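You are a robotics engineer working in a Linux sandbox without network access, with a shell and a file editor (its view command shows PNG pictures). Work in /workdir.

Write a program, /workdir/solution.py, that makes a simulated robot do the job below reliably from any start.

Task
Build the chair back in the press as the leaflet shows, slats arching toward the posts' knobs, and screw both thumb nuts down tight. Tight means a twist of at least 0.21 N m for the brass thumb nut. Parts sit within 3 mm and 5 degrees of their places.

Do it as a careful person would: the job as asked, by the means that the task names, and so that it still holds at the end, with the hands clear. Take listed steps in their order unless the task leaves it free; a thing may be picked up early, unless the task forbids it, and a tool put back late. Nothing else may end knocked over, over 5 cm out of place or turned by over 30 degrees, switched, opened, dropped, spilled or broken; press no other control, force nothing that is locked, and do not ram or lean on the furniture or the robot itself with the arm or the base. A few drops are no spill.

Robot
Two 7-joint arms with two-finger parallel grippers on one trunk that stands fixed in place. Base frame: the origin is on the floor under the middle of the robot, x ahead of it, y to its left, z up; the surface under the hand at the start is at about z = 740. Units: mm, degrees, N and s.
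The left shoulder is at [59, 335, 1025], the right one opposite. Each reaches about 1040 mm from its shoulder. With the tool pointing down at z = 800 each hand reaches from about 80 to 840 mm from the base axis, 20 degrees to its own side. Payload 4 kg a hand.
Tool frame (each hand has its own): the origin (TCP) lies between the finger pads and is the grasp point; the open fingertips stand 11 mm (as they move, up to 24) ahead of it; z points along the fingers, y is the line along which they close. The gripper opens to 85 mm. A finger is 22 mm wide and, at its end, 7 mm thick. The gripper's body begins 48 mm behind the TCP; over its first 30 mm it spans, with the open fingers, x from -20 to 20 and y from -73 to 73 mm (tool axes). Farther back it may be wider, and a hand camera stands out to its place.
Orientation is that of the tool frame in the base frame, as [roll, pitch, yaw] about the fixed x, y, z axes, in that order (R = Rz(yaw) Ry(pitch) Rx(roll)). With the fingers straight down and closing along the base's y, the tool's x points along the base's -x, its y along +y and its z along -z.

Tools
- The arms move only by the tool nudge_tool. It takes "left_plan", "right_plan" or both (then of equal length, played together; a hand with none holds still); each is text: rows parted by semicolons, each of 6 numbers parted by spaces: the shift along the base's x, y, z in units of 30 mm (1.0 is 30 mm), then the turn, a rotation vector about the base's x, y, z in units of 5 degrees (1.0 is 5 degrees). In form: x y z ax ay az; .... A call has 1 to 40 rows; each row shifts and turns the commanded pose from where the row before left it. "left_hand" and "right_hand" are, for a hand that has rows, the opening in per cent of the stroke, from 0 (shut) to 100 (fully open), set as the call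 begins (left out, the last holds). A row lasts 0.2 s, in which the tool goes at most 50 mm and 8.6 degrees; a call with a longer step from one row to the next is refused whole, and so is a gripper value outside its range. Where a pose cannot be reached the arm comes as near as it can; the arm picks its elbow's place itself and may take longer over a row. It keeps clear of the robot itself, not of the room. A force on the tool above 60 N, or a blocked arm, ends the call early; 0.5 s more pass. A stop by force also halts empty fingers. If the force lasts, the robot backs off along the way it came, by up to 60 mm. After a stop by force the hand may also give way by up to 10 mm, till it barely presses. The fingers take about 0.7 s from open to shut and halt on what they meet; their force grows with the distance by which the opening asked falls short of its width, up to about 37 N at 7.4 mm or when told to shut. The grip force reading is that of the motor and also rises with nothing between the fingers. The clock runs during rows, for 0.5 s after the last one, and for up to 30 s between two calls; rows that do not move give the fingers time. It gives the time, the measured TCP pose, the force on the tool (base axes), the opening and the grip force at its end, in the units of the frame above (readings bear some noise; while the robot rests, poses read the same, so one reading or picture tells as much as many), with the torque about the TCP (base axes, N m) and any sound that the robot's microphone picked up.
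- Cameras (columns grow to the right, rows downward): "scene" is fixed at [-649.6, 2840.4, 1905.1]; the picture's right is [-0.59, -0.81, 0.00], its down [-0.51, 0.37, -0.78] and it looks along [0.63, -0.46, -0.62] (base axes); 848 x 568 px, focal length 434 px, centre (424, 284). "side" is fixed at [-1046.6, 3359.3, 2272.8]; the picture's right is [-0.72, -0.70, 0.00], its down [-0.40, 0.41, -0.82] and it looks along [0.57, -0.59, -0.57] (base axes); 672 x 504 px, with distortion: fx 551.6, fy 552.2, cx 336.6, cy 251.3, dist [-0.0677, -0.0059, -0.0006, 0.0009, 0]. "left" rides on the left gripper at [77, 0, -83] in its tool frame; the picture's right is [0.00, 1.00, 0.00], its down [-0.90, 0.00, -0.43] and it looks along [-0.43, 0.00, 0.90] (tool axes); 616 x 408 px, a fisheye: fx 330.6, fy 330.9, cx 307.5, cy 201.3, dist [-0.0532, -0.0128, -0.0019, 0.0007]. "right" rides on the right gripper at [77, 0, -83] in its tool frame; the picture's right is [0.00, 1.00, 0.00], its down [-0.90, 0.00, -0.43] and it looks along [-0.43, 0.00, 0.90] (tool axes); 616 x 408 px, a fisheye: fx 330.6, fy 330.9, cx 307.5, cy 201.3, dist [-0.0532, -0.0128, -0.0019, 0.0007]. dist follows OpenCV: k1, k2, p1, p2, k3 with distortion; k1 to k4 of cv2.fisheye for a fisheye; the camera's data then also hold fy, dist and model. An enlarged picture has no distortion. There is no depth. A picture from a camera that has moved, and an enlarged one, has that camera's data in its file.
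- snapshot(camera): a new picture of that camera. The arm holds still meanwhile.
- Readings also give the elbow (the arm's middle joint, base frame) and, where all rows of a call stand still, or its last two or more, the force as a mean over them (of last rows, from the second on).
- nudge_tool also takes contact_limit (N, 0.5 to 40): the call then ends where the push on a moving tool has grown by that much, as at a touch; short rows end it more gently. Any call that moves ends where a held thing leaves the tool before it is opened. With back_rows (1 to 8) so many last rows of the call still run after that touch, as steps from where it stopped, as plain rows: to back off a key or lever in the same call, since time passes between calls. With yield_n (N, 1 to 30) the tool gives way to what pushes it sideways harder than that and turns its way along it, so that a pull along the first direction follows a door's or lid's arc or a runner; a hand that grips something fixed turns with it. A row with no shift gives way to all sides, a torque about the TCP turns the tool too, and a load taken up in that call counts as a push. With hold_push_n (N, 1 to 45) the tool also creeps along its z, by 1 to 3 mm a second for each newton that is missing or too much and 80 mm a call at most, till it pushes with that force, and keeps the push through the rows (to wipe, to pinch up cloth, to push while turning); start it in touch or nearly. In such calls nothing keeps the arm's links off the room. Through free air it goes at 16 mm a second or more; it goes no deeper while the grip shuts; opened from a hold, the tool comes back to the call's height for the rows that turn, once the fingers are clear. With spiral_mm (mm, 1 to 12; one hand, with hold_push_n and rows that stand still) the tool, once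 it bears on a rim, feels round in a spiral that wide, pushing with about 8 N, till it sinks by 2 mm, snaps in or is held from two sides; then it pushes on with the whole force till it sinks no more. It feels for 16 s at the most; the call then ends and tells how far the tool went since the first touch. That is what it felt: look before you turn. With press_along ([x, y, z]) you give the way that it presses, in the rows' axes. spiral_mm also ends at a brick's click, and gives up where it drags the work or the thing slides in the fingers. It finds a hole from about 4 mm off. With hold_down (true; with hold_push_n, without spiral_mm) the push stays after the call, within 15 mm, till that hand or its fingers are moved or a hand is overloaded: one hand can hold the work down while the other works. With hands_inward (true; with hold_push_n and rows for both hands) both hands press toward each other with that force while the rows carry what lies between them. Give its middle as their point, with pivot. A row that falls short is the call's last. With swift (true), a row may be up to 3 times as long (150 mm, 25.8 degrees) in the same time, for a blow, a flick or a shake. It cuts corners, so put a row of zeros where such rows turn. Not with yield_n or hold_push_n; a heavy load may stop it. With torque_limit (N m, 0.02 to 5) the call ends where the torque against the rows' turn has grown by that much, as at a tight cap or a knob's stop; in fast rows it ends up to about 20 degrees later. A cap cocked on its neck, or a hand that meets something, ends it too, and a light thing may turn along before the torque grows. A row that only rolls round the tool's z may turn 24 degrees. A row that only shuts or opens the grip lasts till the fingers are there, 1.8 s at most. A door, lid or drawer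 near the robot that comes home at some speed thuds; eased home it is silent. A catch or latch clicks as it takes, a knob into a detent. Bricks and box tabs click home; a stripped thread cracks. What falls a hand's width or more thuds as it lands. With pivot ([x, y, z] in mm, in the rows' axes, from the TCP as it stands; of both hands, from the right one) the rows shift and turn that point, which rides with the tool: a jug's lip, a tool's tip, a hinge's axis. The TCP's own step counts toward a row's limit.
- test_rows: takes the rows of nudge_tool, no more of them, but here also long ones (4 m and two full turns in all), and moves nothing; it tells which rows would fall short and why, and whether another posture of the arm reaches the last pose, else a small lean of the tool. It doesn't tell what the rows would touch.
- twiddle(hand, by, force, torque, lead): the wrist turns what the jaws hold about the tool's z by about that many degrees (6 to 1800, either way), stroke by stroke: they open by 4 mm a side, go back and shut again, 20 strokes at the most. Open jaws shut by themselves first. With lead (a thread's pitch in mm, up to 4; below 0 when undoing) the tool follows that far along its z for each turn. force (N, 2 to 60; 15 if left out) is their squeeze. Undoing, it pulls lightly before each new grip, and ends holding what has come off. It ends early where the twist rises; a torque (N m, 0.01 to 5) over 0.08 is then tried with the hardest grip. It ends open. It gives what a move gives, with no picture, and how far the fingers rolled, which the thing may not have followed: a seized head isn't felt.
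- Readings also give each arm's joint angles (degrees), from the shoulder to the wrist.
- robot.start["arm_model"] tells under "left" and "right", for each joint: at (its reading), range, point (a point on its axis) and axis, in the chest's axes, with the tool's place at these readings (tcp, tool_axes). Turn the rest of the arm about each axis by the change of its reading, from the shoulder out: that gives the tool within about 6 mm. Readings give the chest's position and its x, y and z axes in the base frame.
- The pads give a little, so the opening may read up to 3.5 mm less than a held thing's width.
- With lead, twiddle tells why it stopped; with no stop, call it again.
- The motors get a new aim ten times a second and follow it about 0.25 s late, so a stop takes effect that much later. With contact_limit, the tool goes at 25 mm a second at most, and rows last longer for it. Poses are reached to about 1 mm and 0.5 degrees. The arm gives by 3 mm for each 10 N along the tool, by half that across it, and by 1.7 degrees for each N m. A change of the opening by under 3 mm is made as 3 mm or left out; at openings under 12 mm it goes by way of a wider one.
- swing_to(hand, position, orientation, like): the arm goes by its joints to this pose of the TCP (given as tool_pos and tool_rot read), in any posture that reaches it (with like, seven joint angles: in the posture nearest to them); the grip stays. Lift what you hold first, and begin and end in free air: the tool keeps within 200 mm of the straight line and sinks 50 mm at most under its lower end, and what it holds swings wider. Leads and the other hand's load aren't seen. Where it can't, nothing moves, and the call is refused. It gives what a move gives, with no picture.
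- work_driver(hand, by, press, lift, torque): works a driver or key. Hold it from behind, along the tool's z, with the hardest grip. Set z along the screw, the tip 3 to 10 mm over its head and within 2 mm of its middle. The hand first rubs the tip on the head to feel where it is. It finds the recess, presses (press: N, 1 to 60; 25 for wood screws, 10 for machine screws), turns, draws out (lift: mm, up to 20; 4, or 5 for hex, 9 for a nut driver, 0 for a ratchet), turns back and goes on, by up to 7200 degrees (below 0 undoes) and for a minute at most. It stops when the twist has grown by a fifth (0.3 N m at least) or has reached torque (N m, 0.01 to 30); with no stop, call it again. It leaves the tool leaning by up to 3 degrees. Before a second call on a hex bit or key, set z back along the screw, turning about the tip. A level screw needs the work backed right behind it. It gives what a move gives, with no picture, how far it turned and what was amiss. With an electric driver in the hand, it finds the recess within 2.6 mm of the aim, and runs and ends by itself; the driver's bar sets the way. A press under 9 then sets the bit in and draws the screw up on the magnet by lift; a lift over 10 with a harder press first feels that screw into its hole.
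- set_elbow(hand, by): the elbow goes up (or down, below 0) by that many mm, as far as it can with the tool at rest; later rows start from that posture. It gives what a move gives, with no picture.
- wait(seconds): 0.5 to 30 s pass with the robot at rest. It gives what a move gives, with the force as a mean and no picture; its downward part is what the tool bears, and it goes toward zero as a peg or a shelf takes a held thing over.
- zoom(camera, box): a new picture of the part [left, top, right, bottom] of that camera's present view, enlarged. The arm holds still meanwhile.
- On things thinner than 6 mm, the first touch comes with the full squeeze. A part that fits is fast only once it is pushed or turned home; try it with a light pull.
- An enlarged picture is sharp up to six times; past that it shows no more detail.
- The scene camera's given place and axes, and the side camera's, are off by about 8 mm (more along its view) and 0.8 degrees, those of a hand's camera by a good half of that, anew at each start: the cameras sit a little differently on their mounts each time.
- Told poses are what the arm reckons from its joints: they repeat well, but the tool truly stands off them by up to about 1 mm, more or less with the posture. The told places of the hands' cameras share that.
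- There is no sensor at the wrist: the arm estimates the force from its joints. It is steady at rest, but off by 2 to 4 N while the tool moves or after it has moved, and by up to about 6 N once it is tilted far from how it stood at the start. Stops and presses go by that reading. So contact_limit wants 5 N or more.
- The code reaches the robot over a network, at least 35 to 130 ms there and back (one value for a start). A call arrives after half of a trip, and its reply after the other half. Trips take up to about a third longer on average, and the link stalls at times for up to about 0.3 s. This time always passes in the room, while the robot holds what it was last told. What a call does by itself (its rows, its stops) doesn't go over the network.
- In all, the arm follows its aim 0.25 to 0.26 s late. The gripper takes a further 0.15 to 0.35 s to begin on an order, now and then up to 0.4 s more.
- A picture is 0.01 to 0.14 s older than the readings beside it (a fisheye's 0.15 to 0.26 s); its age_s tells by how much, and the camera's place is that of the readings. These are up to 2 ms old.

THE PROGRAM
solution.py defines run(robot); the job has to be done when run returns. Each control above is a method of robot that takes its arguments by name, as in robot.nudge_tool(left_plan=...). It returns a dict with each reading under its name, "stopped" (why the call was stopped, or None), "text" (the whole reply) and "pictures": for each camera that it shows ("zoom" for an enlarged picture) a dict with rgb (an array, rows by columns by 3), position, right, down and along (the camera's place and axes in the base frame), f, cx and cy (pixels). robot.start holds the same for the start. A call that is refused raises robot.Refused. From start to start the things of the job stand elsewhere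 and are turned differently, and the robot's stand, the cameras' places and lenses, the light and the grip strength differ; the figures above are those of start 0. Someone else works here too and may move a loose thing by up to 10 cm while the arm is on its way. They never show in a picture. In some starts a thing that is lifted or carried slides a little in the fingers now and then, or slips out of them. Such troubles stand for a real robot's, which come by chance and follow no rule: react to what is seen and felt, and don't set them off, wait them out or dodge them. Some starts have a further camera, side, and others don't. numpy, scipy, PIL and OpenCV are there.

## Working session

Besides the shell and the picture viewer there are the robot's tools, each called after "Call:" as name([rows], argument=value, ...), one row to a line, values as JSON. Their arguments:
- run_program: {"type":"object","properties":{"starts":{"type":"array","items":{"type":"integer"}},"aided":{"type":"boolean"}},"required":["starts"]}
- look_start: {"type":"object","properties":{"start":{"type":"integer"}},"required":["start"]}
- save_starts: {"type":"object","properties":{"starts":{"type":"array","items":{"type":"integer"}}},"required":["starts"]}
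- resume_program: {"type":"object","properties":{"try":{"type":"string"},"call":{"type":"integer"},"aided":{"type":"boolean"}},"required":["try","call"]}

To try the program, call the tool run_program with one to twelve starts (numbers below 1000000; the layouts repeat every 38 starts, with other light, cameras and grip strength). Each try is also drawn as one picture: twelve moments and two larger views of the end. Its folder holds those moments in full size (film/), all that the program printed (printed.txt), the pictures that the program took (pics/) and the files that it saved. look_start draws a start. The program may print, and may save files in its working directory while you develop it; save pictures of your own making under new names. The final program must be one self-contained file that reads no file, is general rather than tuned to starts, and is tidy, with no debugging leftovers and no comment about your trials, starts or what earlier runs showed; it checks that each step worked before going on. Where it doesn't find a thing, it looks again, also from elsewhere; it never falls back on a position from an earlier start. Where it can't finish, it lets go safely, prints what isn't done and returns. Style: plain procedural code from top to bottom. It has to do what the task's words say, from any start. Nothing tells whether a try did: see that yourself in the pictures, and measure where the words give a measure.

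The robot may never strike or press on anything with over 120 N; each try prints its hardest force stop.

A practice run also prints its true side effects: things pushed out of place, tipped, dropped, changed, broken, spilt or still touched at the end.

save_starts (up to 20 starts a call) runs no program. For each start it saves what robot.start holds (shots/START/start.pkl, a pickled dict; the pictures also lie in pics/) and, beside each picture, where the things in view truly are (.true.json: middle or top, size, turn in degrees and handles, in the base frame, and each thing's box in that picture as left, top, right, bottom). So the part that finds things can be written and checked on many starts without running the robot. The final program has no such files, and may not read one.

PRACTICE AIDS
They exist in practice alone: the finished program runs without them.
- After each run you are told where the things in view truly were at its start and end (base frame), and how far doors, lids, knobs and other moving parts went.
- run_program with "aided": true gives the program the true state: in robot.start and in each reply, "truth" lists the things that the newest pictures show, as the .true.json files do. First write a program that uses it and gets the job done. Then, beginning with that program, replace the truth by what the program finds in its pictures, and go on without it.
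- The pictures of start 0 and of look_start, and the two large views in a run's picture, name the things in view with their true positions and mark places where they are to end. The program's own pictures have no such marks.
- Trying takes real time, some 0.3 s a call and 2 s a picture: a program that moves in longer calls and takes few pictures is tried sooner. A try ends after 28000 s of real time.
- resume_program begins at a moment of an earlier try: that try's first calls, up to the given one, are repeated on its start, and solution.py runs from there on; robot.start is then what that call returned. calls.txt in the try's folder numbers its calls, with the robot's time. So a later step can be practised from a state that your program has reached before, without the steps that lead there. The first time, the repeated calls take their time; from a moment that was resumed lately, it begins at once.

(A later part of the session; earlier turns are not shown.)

```bash
cd /workdir && cat src/c_fit.py src/d_look.py src/e_parts.py
```

```text
# ---------------------------------------------------------------- fitting shapes to pictures

MOUNT_ERROR = {"left": np.zeros(6), "right": np.zeros(6)}
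SURE = 0.45      # how sure a fit must be to count


def camera_of(shot, error=None):
    """The true pose of the camera that took a picture: x to the right, y down, z along its view."""
    error = MOUNT_ERROR[shot["hand"]] if error is None else error
    return shot["told"] @ frame(error[:3], error[3:])


def project(shot, points, error=None):
    local = apply(inv(camera_of(shot, error)), points)
    if shot.get("model") != "fisheye":
        return local[..., :2] / np.maximum(local[..., 2:], 1.0) * shot["f"] + (shot["cx"], shot["cy"])
    radius = np.maximum(np.hypot(local[..., 0], local[..., 1]), 1e-9)
    angle = np.minimum(np.arctan2(radius, local[..., 2]), 1.5)
    bent = angle * np.polyval(np.r_[shot["dist"][::-1], 1.0], angle ** 2)
    return local[..., :2] * (bent / radius)[..., None] * (shot["f"], shot["fy"]) + (shot["cx"], shot["cy"])


def in_picture(shot, points):
    pixels, ahead = project(shot, points), unit(apply(inv(camera_of(shot)), points))[..., 2]
    return ((pixels > 3) & (pixels < np.array(shot["size"]) - 4)).all(axis=-1) & (ahead > 0.55)


def hidden(points, eye, things):
    """Which of the points cannot be seen from the eye for the things (shape, pose) in between."""
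    out = np.zeros(len(points), bool)
    starts = points + 3.0 * unit(eye - points)
    for part, pose in things:
        back = inv(pose)
        start, end = apply(back, starts), apply(back, eye)
        for planes in part["planes"]:
            near = start @ planes[:, :3].T + planes[:, 3] + 0.05
            far = end @ planes[:, :3].T + planes[:, 3] + 0.05
            cross = near / np.where(np.abs(near - far) < 1e-9, 1e-9, near - far)
            enter = np.where(near > 0, np.where(far > 0, 2.0, cross), 0.0).max(axis=1)
            leave = np.where((near <= 0) & (far > 0), cross, 1.0).min(axis=1)
            out |= enter < leave
    return out


def behind(points, eye, balls):
    """Which of the points lie behind any of the balls (x, y, z, radius), seen from the eye."""
    ahead = unit(points - eye) @ (balls[:, :3] - eye).T
    passed = ((balls[:, :3] - eye) ** 2).sum(axis=1) - ahead ** 2 < balls[:, 3] ** 2
    return (passed & (ahead > 0) & (ahead < np.linalg.norm(points - eye, axis=1)[:, None])).any(axis=1)


def visible_edges(part, pose, shot, others):
    """Indices of the part's edge samples that should show in the picture, and how plainly each should."""
    eye = camera_of(shot)[:3, 3]
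    view = unit(apply(inv(pose), eye) - part["points"])
    one, two = (view * part["one"]).sum(axis=1), (view * part["two"]).sum(axis=1)
    outline = (one > 0) != (two > 0)
    crease = part["sharp"] & (np.minimum(one, two) > 0.12)
    index = np.flatnonzero((outline | crease) & (np.abs((view * part["along"]).sum(axis=1)) < 0.995))
    points = apply(pose, part["points"][index])
    clear = in_picture(shot, points) & ~behind(points, eye, shot["arms"])
    index = index[clear][~hidden(points[clear], eye, [(part, pose)] + list(others))]
    return index, np.select([outline[index], one[index] == two[index]], [1.0, 0.5], 0.15)


def edge_profiles(part, pose, shot, others, reach):
    """How much the picture looks like an edge at offsets (mm) across each visible edge sample."""
    index, plain = visible_edges(part, pose, shot, others)
    if len(index) < 3:
        return None
    points = apply(pose, part["points"][index])
    pixels = project(shot, points)
    along = unit(project(shot, points + 0.3 * part["along"][index] @ pose[:3, :3].T) - pixels)
    across = along[:, ::-1] * (1, -1)
    ray = points - camera_of(shot)[:3, 3]
    aside = unit(np.cross(ray, part["along"][index] @ pose[:3, :3].T))
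    scale = np.abs(((project(shot, points + aside) - pixels) * across).sum(axis=1))
    pitch = max(0.7 / np.median(scale), reach / 60)
    offsets = np.arange(-np.ceil(reach / pitch) - 4, np.ceil(reach / pitch) + 5) * pitch
    line = pixels[:, None] + across[:, None] * (offsets[None] * scale[:, None])[..., None]
    colour = 0.0
    for slide in (-1.2, -0.6, 0.0, 0.6, 1.2):
        spot = (line + along[:, None] * np.maximum(1.0, 0.5 * scale)[:, None, None] * slide).astype(np.float32)
        colour = colour + cv2.remap(shot["tone"], spot[..., 0], spot[..., 1], cv2.INTER_LINEAR,
                                    borderMode=cv2.BORDER_REPLICATE) / 5
    slope = np.linalg.norm(gaussian_filter1d(colour, 1.2, axis=1, order=1), axis=2)
    peak = (slope[:, 1:-1] > slope[:, :-2]) & (slope[:, 1:-1] >= slope[:, 2:])
    rows, columns = np.nonzero(peak)
    before, here, after = (slope[rows, columns + k] for k in range(3))
    where = offsets[columns + 1] + pitch * 0.5 * (before - after) / (before - 2 * here + after)
    strength = here ** 2 / (here ** 2 + 0.03 ** 2)
    keep = strength > 0.05
    return {"shot": shot, "local": part["points"][index], "pixels": pixels, "across": across / scale[:, None],
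            "rows": rows[keep], "where": where[keep], "strength": strength[keep], "pitch": pitch, "plain": plain}


def offsets_of(profile, pose, error=None):
    """How far (mm) each sample would move across its edge with the part at this pose."""
    moved = project(profile["shot"], apply(pose, profile["local"]), error) - profile["pixels"]
    return (moved * profile["across"]).sum(axis=1)


def pull_of(profile, offsets, width):
    """For each sample, the way to the best edge near its offset and how much that edge counts."""
    away = profile["where"] - offsets[profile["rows"]]
    weight = profile["strength"] * np.exp(-0.5 * (away / max(width, 0.8 * profile["pitch"])) ** 2)
    order = np.argsort(weight)
    way, best = np.zeros(len(offsets)), np.zeros(len(offsets))
    way[profile["rows"][order]], best[profile["rows"][order]] = away[order], weight[order]
    return way, best


def scan(profiles, slopes, steps, width):
    """The edge support at each of many small steps of the pose."""
    support = np.zeros(len(steps))
    for profile, slope in zip(profiles, slopes):
        cell = max(width, profile["pitch"]) / 2
        half = int(np.abs(profile["where"]).max(initial=1.0) / cell) + 6
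        table = np.zeros((len(slope), 2 * half + 1), np.float32)
        for k in range(-4, 5):
            column = np.round(profile["where"] / cell).astype(int) + k
            value = profile["strength"] * np.exp(-0.125 * (column - profile["where"] / cell) ** 2)
            np.maximum.at(table, (profile["rows"], column + half), value)
        some = np.arange(0, len(slope), 1 + len(slope) // 400)
        column = np.clip(np.round(slope[some] @ steps.T / cell).astype(int) + half, 0, 2 * half)
        support += table[some[:, None], column].sum(axis=0) * len(slope) / len(some)
    return support


def fit(part, pose, shots, free, others=(), scanned=3):
    """Fit a part's pose to pictures; gives the pose, how sure it is (0 to 1) and the evidence in all.

    `free` holds the ways in which the pose may be off: rows of shift and turn in base axes, each
    as long as the largest error expected. The first `scanned` of them are searched through. The
    first two are shifts, and it is sure only if the edges that fix either of them were found."""
    free = np.array(free, float)
    total = np.zeros(len(free))
    for width in (None, 0.6, 0.35, 0.2):
        reach = 2.5
        if width is None:
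            corners = part["points"]
            spans = np.array([np.linalg.norm(apply(nudged(pose, way), corners) - apply(pose, corners), axis=1).max()
                              for way in free[:scanned]])
            reach = max(reach, size(spans))
        profiles = [p for p in (edge_profiles(part, pose, shot, others, reach) for shot in shots) if p]
        if not profiles:
            return pose, 0.0, -np.inf
        slopes = [np.array([offsets_of(p, nudged(pose, 0.01 * way)) * 100 for way in free]).T for p in profiles]
        step = np.zeros(len(free))
        if width is None:
            width = max(0.5, float(spans.prod() / 1200) ** (1 / scanned))
            axes = [np.linspace(-1, 1, 2 * int(np.ceil(span / width)) + 1) for span in spans]
            steps = np.zeros((int(np.prod([len(a) for a in axes])), len(free)))
            steps[:, :scanned] = np.array(np.meshgrid(*axes)).reshape(scanned, -1).T
            support = scan(profiles, slopes, steps, width)
            step = steps[np.argmax(support * (1 - 0.03 * (steps ** 2).sum(axis=1)))]
        for _ in range(6):
            pulls = [pull_of(p, slope @ step, width) for p, slope in zip(profiles, slopes)]
            way, weight = np.hstack([w for w, _ in pulls]), np.hstack([w for _, w in pulls])
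            slope = np.vstack(slopes)
            step = step + np.linalg.solve(slope.T @ (slope * weight[:, None]) + 2 * np.eye(len(free)),
                                          slope.T @ (way * weight) - 2 * (total + step))
        pose, total = nudged(pose, step @ free), total + step
    found = np.hstack([pull_of(p, slope @ step, 0.5)[1] for p, slope in zip(profiles, slopes)])
    plain = np.hstack([p["plain"] for p in profiles])
    fixing = np.vstack(slopes)[:, :2] / np.linalg.norm(free[:2, :3], axis=1).clip(1) * np.sqrt(plain)[:, None]
    shares = np.linalg.solve(fixing.T @ fixing + 2 * np.eye(2), fixing.T @ (fixing * found[:, None]) + np.eye(2))
    return pose, float(np.linalg.eigvals(shares).real.min()), float((found - 0.35) @ plain)


def fit_near_or_far(part, pose, shots, ways, others):
    """Fit a part that is most likely close to the pose; `ways` gives the ways for a spread (mm)."""
    near, far = (fit(part, pose, shots, ways(spread), others) for spread in (4, 13))
    return far if far[1] > SURE and far[2] > near[2] + 0.1 * abs(near[2]) + 6 else near
# ---------------------------------------------------------------- taking pictures

LENS = {}      # for each hand, its camera's data and that camera's pose in the tool's frame


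def arms_in_view(hand, pose):
    """Balls that cover what a hand's camera may see of the robot with the tool at the pose."""
    balls = hand_balls(opening(hand))
    balls = balls[(balls[:, 2] > -95) & (balls[:, 0] < 50)]
    other = OTHER[hand]
    centres, radii = arm_balls(other, joints(other), opening(other), NOTHING)
    return np.vstack([np.c_[apply(pose, balls[:, :3]), balls[:, 3]], np.c_[centres[0], radii]])


def as_shot(picture, hand):
    told = shift(*picture["position"])
    told[:3, :3] = Rotation.from_matrix(np.array([picture["right"], picture["down"], picture["along"]]).T).as_matrix()
    tone = np.log(cv2.GaussianBlur(picture["rgb"].astype(np.float32), (0, 0), 0.6) + 25.0)
    return dict(picture, hand=hand, told=told, tone=tone, size=tone.shape[1::-1], tool=tool(hand),
                arms=arms_in_view(hand, tool(hand)))


def planned_shot(hand, pose=None):
    """Without its pixels, the picture that a hand's camera would take with the tool here or at the pose."""
    pose = tool(hand) if pose is None else pose
    return dict(LENS[hand], told=pose @ LENS[hand]["mount"], arms=arms_in_view(hand, pose))


def snapshot(hand):
    return as_shot(call("snapshot", camera=hand)["pictures"][hand], hand)


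def enlarge(hand, points, margin=8.0):
    """Enlarged pictures of those of the points that are in view, with a margin (mm) round them."""
    whole = planned_shot(hand)
    points = points[in_picture(whole, points)]
    if not len(points):
        return []
    pixels = project(whole, points)
    spans, middle = np.ptp(pixels, axis=0), (pixels.min(axis=0) + pixels.max(axis=0)) / 2
    if spans.max() > 300:
        side = (pixels > middle)[:, np.argmax(spans)]
        return enlarge(hand, points[side], margin) + enlarge(hand, points[~side], margin)
    nearest = np.linalg.norm(points - whole["told"][:3, 3], axis=1).min()
    half = np.clip(spans.max() / 2 + margin * whole["f"] / nearest, 45, min(whole["size"]) / 2 - 2)
    middle = np.clip(middle, half, np.array(whole["size"]) - 1 - half)
    reply = call("zoom", camera=hand, box=[int(v) for v in np.r_[middle - half, middle + half]])
    return [as_shot(reply["pictures"]["zoom"], hand)]


def in_sight(hand, part, pose, others, tool_pose=None):
    """The points of a part's edges that a hand's camera sees with the tool here or at the given pose."""
    return apply(pose, part["points"][visible_edges(part, pose, planned_shot(hand, tool_pose), others)[0]])


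def view_cost(hand, poses, points, toward, distance):
    """How poorly tool poses show the points, seen from about that distance on the side `toward`."""
    cameras = poses @ LENS[hand]["mount"]
    local = np.einsum("nji,nkj->nki", cameras[:, :3, :3], points[None] - cameras[:, None, :3, 3])
    radius = np.maximum(np.hypot(local[..., 0], local[..., 1]), 1e-6)
    off = np.degrees(np.arctan2(radius, local[..., 2])) / radius
    side, down = np.abs(local[..., 0] * off), local[..., 1] * off
    fingers = np.minimum(down - 3, np.maximum(side - 11, down - 26))
    outside = np.maximum(np.maximum(side - 44, -down - 28), np.maximum(fingers, 0)).max(axis=1)
    away = cameras[:, :3, 3] - points.mean(axis=0)
    angle = np.degrees(np.arccos(np.clip(unit(away) @ unit(toward), -1, 1)))
    return outside + 20 * np.maximum(0, poses[:, 2, 2] + 0.25) + (angle / 16) ** 2 + (np.log(np.linalg.norm(away, axis=1) / distance) / 0.28) ** 2


def viewpoint(hand, points, toward, distance, blocks, others):
    """The best posture for looking at the points, clear of the other arm in the given postures, or None."""
    here, (low, high) = joints(hand), limits(hand)
    usual = CHANCE.normal((0, 25, 0, 95, 0, 55, 0), (50, 25, 40, 30, 50, 35, 90), (2500, 7))
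    angles = np.vstack([here, CHANCE.normal(here, 25, (1500, 7)), usual])
    for spread in (16, 11, 8, 5, 3, 0):
        angles = np.clip(angles, low + 2, high - 2)
        cost = view_cost(hand, chain(hand, angles)[2], points, toward, distance)
        cost += np.abs(angles - here).max(axis=1) / 60 + (np.abs(angles - here).max(axis=1) > 0.5) * 0.4
        order = np.argsort(cost)[:250]
        angles, cost = angles[order], cost[order]
        cost += np.maximum(0, 30 - room(hand, angles, 85, NOTHING, blocks, [])) / 2
        cost += np.maximum(0, 45 - apart(hand, angles, 85, NOTHING, others)) / 3
        cost += np.maximum(0, 1 - slack(hand, angles) / 20) ** 2
        best = angles[np.argsort(cost)[:30]]
        angles = np.vstack([best, CHANCE.normal(np.repeat(best, 40, axis=0), spread)])
    return best[0] if room(hand, best[0], 85, NOTHING, blocks, others)[0] > 15 else None
# ---------------------------------------------------------------- the parts, each in its own frame

TABLE = 740.0
RUNG_HOLES, SLAT_SLOTS = (-167.0, -107.0, -47.0), (18.3, 78.3, 138.3)      # along a post, from its middle
CRADLES, RODS, ROD_TOP = (-115.0, 130.0), (-240.0, 240.0), 248.0            # on the press, from its middle


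def block(x0, x1, y0, y1, z0, z1):
    return shift((x0 + x1) / 2, (y0 + y1) / 2, (z0 + z1) / 2), np.array([x1 - x0, y1 - y0, z1 - z0]) / 2


def holds(point, headings, width, pitches, depths, cost=0.0, liked=15):
    """Grasps (tool pose, width, cost) round a point, which the fingertips pass by one of the depths."""
    return [(aim(point, heading, pitch) @ shift(x=5 * np.sin(np.radians(pitch)), z=depth - fingertip(width)), width,
             cost + ((pitch - liked) / 45) ** 2 + (depths[0] - depth) / 8)
            for heading in headings for pitch in pitches for depth in depths]


def odd_holds(point, headings, width, depths):
    """Grasps from all round the line along which the fingers close, for a part that lies otherwise than it should."""
    return [(aim(point, heading, pitch) @ shift(x=x, z=depth - fingertip(width)), width,
             2 + abs(x) / 8 + (depths[0] - depth) / 6)
            for heading in headings for pitch in range(0, 360, 10) for x in (-8, -4, 0, 4, 8) for depth in depths]


def part(solids, marks, grasps, turns=(0,), flips=(0,), spacing=1.5, odd=()):
    """A part's shape with the blocks and balls that cover it, its grasps and the turns that leave it alike."""
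    out = shape(solids, marks, spacing)
    out["blocks"] = [block(*np.c_[points.min(axis=0), points.max(axis=0)].ravel()) for points in solids]
    low, high = np.vstack(solids).min(axis=0), np.vstack(solids).max(axis=0)
    cells = np.ceil((high - low) / max(min(high - low), 14) - 0.2).clip(1).astype(int)
    out["balls"] = np.array([[*(low + (np.array(cell) + 0.5) * (high - low) / cells), size((high - low) / cells) / 2.3]
                             for cell in np.ndindex(*cells)])
    return dict(out, grasps=grasps, odd=odd, alike=np.array([turn(z=z) @ turn(x=x) for z in turns for x in flips]))


def make_press():
    solids = [box(-39.5, 39.5, -269.5, 269.5, 0, 19.6)]
    for y in CRADLES:
        solids.append(box(-25, 25, y - 13.8, y + 13.8, 19.6, 28))
        solids += [np.array([[side * x, y + end, z] for end in (-13.8, 13.8)
                             for x, z in ((14.35, 28), (25, 28), (25, 55), (17.35, 55), (14.35, 52))]) for side in (1, -1)]
    for y, side in ((-214.3, -1), (200.8, 1)):
        solids.append(np.array([[x, y + side * out, z] for x in (-15, 15)
                                for out, z in ((0, 19.6), (14, 19.6), (14, 50), (3.4, 50), (0, 46.6))]))
    solids += [lathe([(4, 26), (4, ROD_TOP - 1.2), (2.8, ROD_TOP)], 0, y) for y in RODS]
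    return part(solids, (), [], spacing=2.0)


def make_post():
    body = np.array([[x + way * inset, a * y, b * z] for x, way in ((-207, 1), (173, -1))
                     for inset, y, z in ((0, 14, 9), (3.5, 9, 14)) for a in (1, -1) for b in (1, -1)])
    knob = lathe([(6.2, 177.3), (11, 184.6), (11.5, 191.5), (8, 200.5), (3, 206.5)])[:, ::-1]
    marks = [ring(r, z, x) for x in RUNG_HOLES for r, z in ((5, 12.4), (6.6, 14))]
    marks += [rectangle(13.1 + out, 3.1 + out, 12.4 + out, x) for x in SLAT_SLOTS for out in (0, 1.6)]
    grasps = [(side @ pose, width, cost) for side in (np.eye(4), turn(x=180)) for x in (-12, -50, 25)
              for pose, width, cost in holds((x, 0, 0), (0, 180), 28, range(-30, 71, 10), (11, 7), abs(x + 12) / 30)]
    return part([body, knob], marks, grasps, spacing=2.0)


def make_rung():
    half = [(4.0, 69), (4.75, 68.2), (4.76, 55), (5.7, 35), (6.35, 15)]
    grasps = holds((0, 0, 55), (0,), 10.5, range(-55, 66, 10), (12, 5), liked=5)
    return part([lathe(half + [(6.5, 0)] + [(r, -z) for r, z in half])], (), grasps, range(0, 360, 15), (0, 180),
                odd=odd_holds((0, 0, 50), (0,), 10.5, (9, 4)))


def make_slat():
    body = np.array([[x, y, 53 * z] for z in np.linspace(-1, 1, 13) for y in (-3, 3)
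                     for x in (-12.5, 12.5 + 12.6 * np.cos(z * np.pi / 2))])
    tenons = [np.vstack([rectangle(12.4, 3, 53 * end), rectangle(12.4, 3, 68.2 * end), rectangle(11.6, 2.2, 69 * end)])
              for end in (1, -1)]
    grasps = holds((0, 0, 54), (0, 180), 6, range(-30, 61, 10), (12,), liked=5)
    grasps += holds((0, 0, 62), (90, -90), 25, range(-55, 66, 10), (6, 4), cost=1.0)
    odd = odd_holds((0, 0, 60), (90, -90), 25, (5, 1.5)) + odd_holds((0, 0, 54), (0, 180), 6, (9,))
    return part([body] + tenons, (), grasps, flips=(0, 180), odd=odd)


def make_saddle():
    solids = [box(-14, 14, -25, 25, 0, 12), box(-14, 14, 14.5, 25, -12, 0), box(-14, 14, -25, -14.5, -12, 0)]
    grasps = holds((0, 0, 2), (0,), 50, range(-20, 61, 10), (10, 6))
    grasps += holds((0, 0, 9), (90,), 28, range(-20, 61, 10), (6, 3), cost=0.5)
    odd = odd_holds((0, 0, 1), (0,), 50, (9, 5)) + odd_holds((0, 0, 6), (90,), 28, (8, 4))
    return part(solids, (), grasps, (0, 180), odd=odd)


def make_bar():
    grasps = [grasp for x in (0, -40, 40)
              for grasp in holds((x, 0, 0), (0,), 30, range(-30, 71, 10), (7, 4, 1), abs(x) / 25)]
    return part([box(-260, 260, -15, 15, -10, 10)], [ring(5, 10, x) for x in RODS], grasps, (0, 180), (0, 180), 2.0)


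def make_washer():
    grasps = holds((0, 0, 0), (0,), 24, range(-30, 66, 10), (5,), liked=35)
    return part([lathe([(12, -1.5), (12, 1.5)])], [ring(4.5, 1.5), ring(4.5, -1.5)[::-1]], grasps, range(0, 360, 15), (0, 180),
                1.0, odd_holds((0, 0, 0), (0,), 24, (2, 0, -1)))


def make_nut():
    solids = [lathe([(16, -2.5), (16, 7.5)], sides=12), lathe([(9, -7.5), (9, -2.5)])]
    grasps = holds((0, 0, 1), (15,), 31, range(-30, 66, 10), (6, 3), liked=25)
    return part(solids, [ring(4.3, 7.5), ring(4.3, -7.5)[::-1]], grasps, range(0, 360, 30), spacing=1.0,
                odd=odd_holds((0, 0, 2.5), (15,), 31, (6, 3)))


def make_leaflet():
    """A card that leans back on an easel, from the middle of its foot."""
    lean = turn(y=26)
    out = part([np.vstack([apply(lean, box(0, 1, -210, 210, 0, 300)), rectangle(70, 210, 0, 75)])], (), [], spacing=6.0)
    pose, half = block(-4, 140, -214, 214, -10, 305)
    return dict(out, blocks=[(lean @ pose, half)])


def make_fingers():
    """The outlines that a hand's camera sees on the wide open fingers, in the tool's frame."""
    lines = [np.array([[x, 42.75, z] for x, z in ((-11, -26.3), (11, -26.3), (11, 9.2), (9, 11.2), (-9, 11.2), (-11, 9.2))]),
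             np.array([[11, y, z] for y, z in ((44.3, -26.3), (49.4, -26.3), (49.4, 8), (44.3, 8))]),
             np.array([[x, y, -26.3] for x, y in ((11, 42.75), (-11, 42.75), (-11, 44.3), (11, 44.3))])]
    return shape([], lines + [line[::-1] * (1, -1, 1) for line in lines], 1.5)


PARTS = {"fingers": make_fingers(), "press": make_press(), "post": make_post(), "rung": make_rung(), "slat": make_slat(),
         "saddle": make_saddle(), "bar": make_bar(), "washer": make_washer(), "nut": make_nut(), "leaflet": make_leaflet(),
         "rack": part([np.vstack([box(-62.5, 62.5, -80, 80, 0, 20), rectangle(60.5, 78, 22)])], (), [], spacing=2.0),
         "rest": part([box(-60, 60, -30, 30, 0, 3), box(-41, -29, -22, 22, 3, 15), box(29, 41, -22, 22, 3, 15)],
                      (), [], (0, 180))}
LYING = {      # how things are laid out on the table
    "rack": [turn(z=0), turn(z=180)], "rest": [turn(z=0)], "bar": [shift(z=10)], "saddle": [shift(z=12)],
    "nut": [shift(z=7.5)], "post": [turn(z=z) @ shift(17, 0, 14) @ turn(x=180) for z in (0, 180)]}
UPSET = {      # how else parts may come to lie
    "rung": [shift(z=6.5) @ turn(y=90)], "slat": [shift(z=3) @ turn(z=90) @ turn(x=90)], "washer": [shift(z=1.5)],
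    "nut": [shift(z=7.5) @ turn(x=180), shift(z=15.5) @ turn(y=90) @ turn(z=15)],
    "saddle": [shift(z=12) @ turn(x=180), shift(z=14) @ turn(y=90), shift(z=14) @ turn(y=-90)],
    "post": [turn(z=z) @ shift(17, 0, 14) for z in (0, 180)], "bar": []}
```

```bash
cd /workdir && cat src/f_find.py src/g_plan.py
```

```text
# ---------------------------------------------------------------- spotting things on the table

CELL = 2.5
PALE, RUDDY = np.float32([1.6, 0, -1]), np.float32([3, -2.4, -0.6])      # mixes of tones in which things stand out
Outline = namedtuple("Outline", "line rims mix step sweep", defaults=(180,))


def closed(corners):
    return np.vstack([corners, corners[:1]])[:, :2]


OUTLINES = {      # the line round a lying thing, the heights of its lower and upper rim, the step and sweep of its yaw
    "press": Outline(closed(rectangle(39.5, 269.5, 0)), (0, 19.6), RUDDY, 1.0),
    "leaflet": Outline(np.array([[0, 210], [0, 70], [0, -70], [0, -210]]), (0, 0), np.float32([0.3, 0.3, 0.3]), 1.0),
    "rack": Outline(closed(rectangle(62.5, 80, 0)), (0, 22), RUDDY, 4.0),
    "rest": Outline(closed(rectangle(60, 30, 0)), (0, 3), PALE, 5.0),
    "bar": Outline(closed(rectangle(260, 15, 0)), (0, 20), PALE, 1.0),
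    "post": Outline(closed(rectangle(190, 14, 0)), (4, 24), PALE, 1.25),
    "saddle": Outline(closed(rectangle(14, 25, 0)), (4, 24), RUDDY, 10.0),
    "nut": Outline(closed(ring(15.8, 0)), (2, 14), PALE, 180.0),
    "washer": Outline(closed(ring(12, 0)), (0, 3), PALE, 180.0),
    "rung": Outline(closed(np.array([(69, -4.8), (69, 4.8), (0, 6.4), (-69, 4.8), (-69, -4.8), (0, -6.4)])),
                    (6, 6), PALE, 2.5),
    "slat": Outline(closed(np.array([(69, -12.5), (69, 12.5), (53, 12.5), (27, 21.5), (0, 25), (-27, 21.5),
                                     (-53, 12.5), (-69, 12.5), (-69, -12.5)])), (0, 6), RUDDY, 2.5, 360)}


def cells_behind(shot, grid, points):
    """Where on a level grid (column, row) the points seem to lie in a picture."""
    eye = camera_of(shot)[:3, 3]
    cast = eye + (points - eye) * (eye[2] - grid[0, 0, 2]) / np.maximum(eye[2] - points[:, 2:], 5)
    return np.clip((cast - grid[0, 0])[:, 1::-1] / CELL, -20000, 20000).round().astype(np.int32)


def covered(shot, grid, solids, spots):
    """Which cells of a level grid lie behind any of the solids (point sets), or next to any of the spots."""
    mask = np.zeros(grid.shape[:2], np.uint8)
    for points in solids:
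        if points[:, 2].min() < camera_of(shot)[2, 3] - 5:
            cv2.fillConvexPoly(mask, cv2.convexHull(cells_behind(shot, grid, points)), 1)
    for column, row in cells_behind(shot, grid, spots).tolist():
        cv2.circle(mask, (column, row), 1, 1, -1)
    return mask > 0


def rim_maps(kind, shots, low, high, known, fallen):
    """For 24 directions, how much each place looks like the rim of a thing whose side faces that way.

    A fallen part may lie on other things, so it may be lighter or darker than its ground."""
    mix = np.c_[PALE, RUDDY] if fallen else np.c_[OUTLINES[kind].mix, np.zeros(3, np.float32)]
    xs, ys = (np.arange(a, b, CELL) for a, b in zip(low, high))
    level = np.stack(np.meshgrid(xs, ys, [TABLE], indexing="ij"), axis=-1)[:, :, 0]
    total, weight = (np.full((24, len(xs), len(ys)), value, np.float32) for value in (0.03, 0.1))
    solids = [apply(pose, points) for part, pose in known for points in part["solids"]]
    solids = [points for points in solids if not fallen or points[:, 2].max() > TABLE + 32]
    corners = unit([p for p in itertools.product((-1, 0, 1), repeat=3) if any(p)])
    for shot in shots:
        toward = (camera_of(shot)[:3, 3] - level).astype(np.float32)
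        sharpness = np.minimum(1, 0.9 * shot["f"] ** 2 * toward[..., 2] / np.linalg.norm(toward, axis=2) ** 3)
        arms = [ball[:3] + (ball[3] + 2) * corners for ball in shot["arms"]]
        edges = np.vstack([np.zeros((0, 3))] + [apply(pose, part["points"][visible_edges(part, pose, shot, ())[0]])
                                                for part, pose in known if fallen])
        views = []
        for grid in (level + (0, 0, z) for z in OUTLINES[kind].rims):
            pixels = project(shot, grid).astype(np.float32)
            view = cv2.remap(shot["tone"] @ mix, pixels[..., 0], pixels[..., 1], cv2.INTER_LINEAR)
            slope = np.stack(np.gradient(cv2.GaussianBlur(view, (0, 0), 0.8), axis=(0, 1)), axis=-1)
            seen = in_picture(shot, grid) & ~covered(shot, grid, solids + arms, edges)
            views.append((slope, (slope ** 2).sum(axis=(2, 3)), sharpness * seen))
        for k, way in enumerate(ring(1, 0)[:, :2].astype(np.float32)):
            facing = toward[..., :2] @ way > 0
            for (slope, steep, seen), side in zip(views, (facing, ~facing)):
                rise = slope[..., 0] * way[0] + slope[..., 1] * way[1]
                fall = ((rise if fallen else np.minimum(0, rise)) ** 2).sum(axis=2)
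                total[k] += seen * side * fall / (3 * steep - 2 * fall + 0.035 ** 2)
                weight[k] += seen * side
    return total / weight


def sides_of(line):
    """Points along an outline with the way that it faces there, gathered by the quarter that they face."""
    sides = {}
    for a, b in zip(line, line[1:]):
        facing, count = np.degrees(np.arctan2(a[0] - b[0], b[1] - a[1])), int(np.clip(size(b - a) / 7, 1, 16))
        sides.setdefault(round(facing / 90) % 4, []).extend(
            (a + (b - a) * (k + 0.5) / count, facing) for k in range(count))
    return list(sides.values())


def spot(kind, shots, low, high, known, count, fallen=False):
    """The likeliest places (score, pose) of a thing of this kind on the table between two corners."""
    outline, maps = OUTLINES[kind], rim_maps(kind, shots, low, high, known, fallen)
    sides, (rows, columns) = sides_of(outline.line), maps.shape[1:]
    pad = int(np.linalg.norm(outline.line, axis=1).max() / CELL) + 2
    maps = np.pad(maps, ((0, 0), (pad, pad), (pad, pad)), constant_values=0.1)
    best, yaws = np.zeros((2, rows, columns), np.float32)
    for yaw in np.arange(0, outline.sweep, outline.step) - 90:
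        spin, score = turn(z=yaw)[:2, :2], 1.0
        for side in sides:
            total = np.zeros((rows, columns), np.float32)
            for point, facing in side:
                row, column = np.round(spin @ point / CELL).astype(int) + pad
                total += maps[round((facing + yaw) / 15) % 24, row:row + rows, column:column + columns]
            score = score * (total / len(side) + 0.05) ** (len(side) ** 0.5 / sum(len(s) ** 0.5 for s in sides))
        yaws[score > best], best = yaw, np.maximum(best, score)
    places = []
    for _ in range(count):
        row, column = np.unravel_index(np.argmax(best), best.shape)
        places.append((float(best[row, column]),
                       shift(low[0] + row * CELL, low[1] + column * CELL, TABLE) @ turn(z=yaws[row, column])))
        cv2.circle(best, (int(column), int(row)), 10, 0.0, -1)
    return places
# ---------------------------------------------------------------- choosing a grasp

THINGS = {}      # name -> pose of each thing whose place is known; a name begins with the thing's kind
BACK_OFF, LIFT = 70.0, 50.0


def kind_of(name):
    return name.split()[0]


def part_of(name):
    return PARTS[kind_of(name)]


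def span_of(name):
    """How far a part reaches from its middle."""
    return np.linalg.norm(part_of(name)["points"], axis=1).max()


def ways_of(name):
    return LYING.get(kind_of(name), []) + UPSET[kind_of(name)]


def things_but(*names):
    return [(part_of(name), pose) for name, pose in THINGS.items() if name not in names]


def blocks_but(*names):
    """What the arms must keep clear of: the room round the press, and all known things but the named ones."""
    press = THINGS["press"]
    fixed = [block(-345, 600, -600, 1500, -120, 1.2), block(-1500, 1500, -700, -486, -700, 1500),
             block(115, 330, 395, 900, 0, 290), block(330, 500, -700, 1500, 0, 1500),
             block(-330, 330, 545, 1300, 0, 330)]
    if "rack" not in THINGS:
        fixed += [block(-400, 200, -500, 600, 0, 160), block(90, 330, -420, 120, 0, 290)]
    out = [(press @ pose, half) for pose, half in fixed] + [block(-260, -110, -90, 90, 0, 2200)]
    return out + [(place @ pose, half) for thing, place in things_but(*names) for pose, half in thing["blocks"]]


def hand_room(poses, width, blocks):
    balls = hand_balls(width)
    return room_for(carried(poses, balls), balls[:, 3], blocks)


def pick_path(pose, lift=LIFT):
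    return [pose @ shift(z=-BACK_OFF), pose, shift(z=lift) @ pose]


def place_path(pose, drop):
    return [shift(z=drop) @ pose, pose, pose @ shift(z=-BACK_OFF)]


def rough_costs(hand, name, poses, height, width, blocks, part_pose):
    """For tool poses at a part, a quick cost (infinite where the hand won't fit) and the opening to come with."""
    cost, wide = np.full(len(poses), np.inf), np.zeros(len(poses))
    reach = np.array([stretch(hand, p) for p in (poses, shift(z=height) @ poses, poses @ shift(z=-BACK_OFF))])
    index = np.flatnonzero((reach.min(axis=0) > 262) & (reach.max(axis=0) < 729) & (poses[:, 2, 2] < -0.2))
    for some in (blocks[:1], blocks):
        if len(index):
            index = index[hand_room(poses[index], width, some) > 0]
    own = [(part_pose @ pose, half) for pose, half in part_of(name)["blocks"]]
    for extra in (6, 10, 16):
        if not len(index):
            break
        ways = [poses[index] @ shift(z=-back) for back in (0, 12, 25, 45)]
        spare = np.min([hand_room(way, width + extra, blocks) for way in ways], axis=0)
        index = index[(spare > 0) & (hand_room(poses[index], width + extra, own) > -1)]
        cost[index], wide[index] = (16 - extra) / 5, width + extra
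    across = np.maximum(0, poses[:, 1, 3] * -SIDE[hand] - 60) / 200
    return cost + across + np.maximum(0, reach.max(axis=0) - 660) / 25 + np.maximum(0, 340 - reach.min(axis=0)) / 40, wide


def facing(hand, poses):
    """A small cost for tool poses whose camera is not on the side away from the shoulder."""
    away = unit((poses[:, :3, 3] - shoulder_of(hand)) * (1, 1, 0))
    return 0.5 * (1 - (unit(poses[:, :3, 0] * (1, 1, 0)) * away).sum(axis=1))


def choose_grasp(name, start, goal, drop, grasps):
    """The best of the grasps for taking a part from a pose and lowering it by `drop` to its goal, or None."""
    alike, blocks, options = part_of(name)["alike"], blocks_but(name), []
    for hand, (grasp, width, cost) in itertools.product(HANDS, grasps):
        picks, places = start @ alike @ grasp, goal @ alike @ grasp
        if max(picks[:, 2, 2].min(), places[:, 2, 2].min()) < -0.2:
            pick_cost, pick_wide = rough_costs(hand, name, picks, LIFT, width, blocks, start)
            if np.isfinite(pick_cost.min()):
                place_cost, place_wide = rough_costs(hand, name, places, drop, width, blocks, goal)
                options.append((cost + pick_cost.min() + place_cost.min(), cost, hand, grasp, width,
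                                (picks, pick_cost, pick_wide, pick_path, LIFT),
                                (places, place_cost, place_wide, place_path, drop)))
    best = {"cost": np.inf}
    for count, (rough, cost, hand, grasp, width, *ends) in enumerate(sorted(options, key=lambda option: option[0])):
        if rough + 1.0 >= best["cost"] or (count > 12 and "hand" in best):
            break
        chosen = []
        for poses, costs, wides, path, height in ends:
            order = [k for k in np.argsort(costs + facing(hand, poses))[:5] if np.isfinite(costs[k])]
            tried = [(costs[k] + best_track(hand, path(poses[k], height), wides[k], blocks)[0], k) for k in order]
            extra, k = min(tried)
            cost += extra
            chosen += [poses[k], wides[k]]
        if cost < best["cost"]:
            pick, pick_width, place, place_width = chosen
            best = {"cost": cost, "name": name, "hand": hand, "width": width, "held": inv(grasp), "pick": pick,
                    "pick width": pick_width, "goal": place @ inv(grasp), "place width": place_width}
    return best if "hand" in best else None


def plan_move(name, start, goal, drop):
    return (choose_grasp(name, start, goal, drop, part_of(name)["grasps"])
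            or choose_grasp(name, start, goal, drop, part_of(name)["odd"]))


def upset(name, pose, goal):
    """By how many degrees a part must be tipped to lie as it does at its goal."""
    return np.degrees(np.arccos(np.clip(((pose @ part_of(name)["alike"])[:, 2, :3] @ goal[2, :3]).max(), -1, 1)))


def stopovers(name, way):
    """Poses in which a part could lie in this way on the table, those with most room round them first."""
    press, balls = THINGS["press"], part_of(name)["balls"]
    poses = np.array([press @ shift(x, y) @ turn(z=yaw) @ way for x in range(-300, -99, 25)
                      for y in range(-330, 331, 30) for yaw in CHANCE.uniform(0, 360, 4)])
    edge, half = block(-900, -365, -900, 900, 0, 900)
    spare = room_for(carried(poses, balls), balls[:, 3], blocks_but(name)[1:] + [(press @ edge, half)])
    order = np.argsort(np.abs(poses[:, 1, 3]) / 10 - spare + CHANCE.normal(0, 4, len(poses)))
    return poses[order[spare[order] > 15][:12]]


def plan_stopover(name, goal, drop):
    """A plan for laying a part down so that it can then be taken to its goal, or at least lies nearer its way up."""
    start, nearer = THINGS[name], None
    for way in sorted(ways_of(name), key=lambda way: upset(name, way, goal)):
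        gain = upset(name, start, goal) - upset(name, way, goal)
        for pose in stopovers(name, way) if gain > -30 else ():
            plan = plan_move(name, start, pose, LIFT)
            if plan and plan_move(name, pose, goal, drop):
                return plan
            if gain > 45:
                nearer = nearer or plan
    return nearer


# ---------------------------------------------------------------- bringing the hands into place


def look_at(hand, points, toward, distance, others=()):
    """Bring a free hand's camera to bear on the points, out of the other arm's way; tells whether it got there."""
    blocks = blocks_but()
    goal = viewpoint(hand, points, np.array(toward, float), distance, blocks, [joints(OTHER[hand]), *others])
    if goal is None or not travel(hand, goal, blocks):
        return False
    if opening(hand) < 80:
        grip(hand, 85)
    return True


def park(hand):
    return travel(hand, PARKED[hand], blocks_but())


def go(hand, path, width, name):
    """Bring a hand to where a path begins, in a posture from which it can follow it; the other arm makes way."""
    track, other = best_track(hand, path, width, blocks_but(name))[1], OTHER[hand]
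    if track is None:
        raise Trouble(f"cannot reach there for the {kind_of(name)}")
    passed = np.vstack([np.linspace(joints(hand), track[0], 8)[1:], track])
    for attempt in range(3):
        if attempt or apart(hand, passed, width, LOAD[hand], [joints(other)]).min() < 25:
            if not park(other) and park(hand):
                park(other)
        if apart(hand, track, width, LOAD[hand], [joints(other)]).min() > 0 and travel(hand, track[0], blocks_but()):
            return track
    raise Trouble(f"found no free way for the {kind_of(name)}")
```

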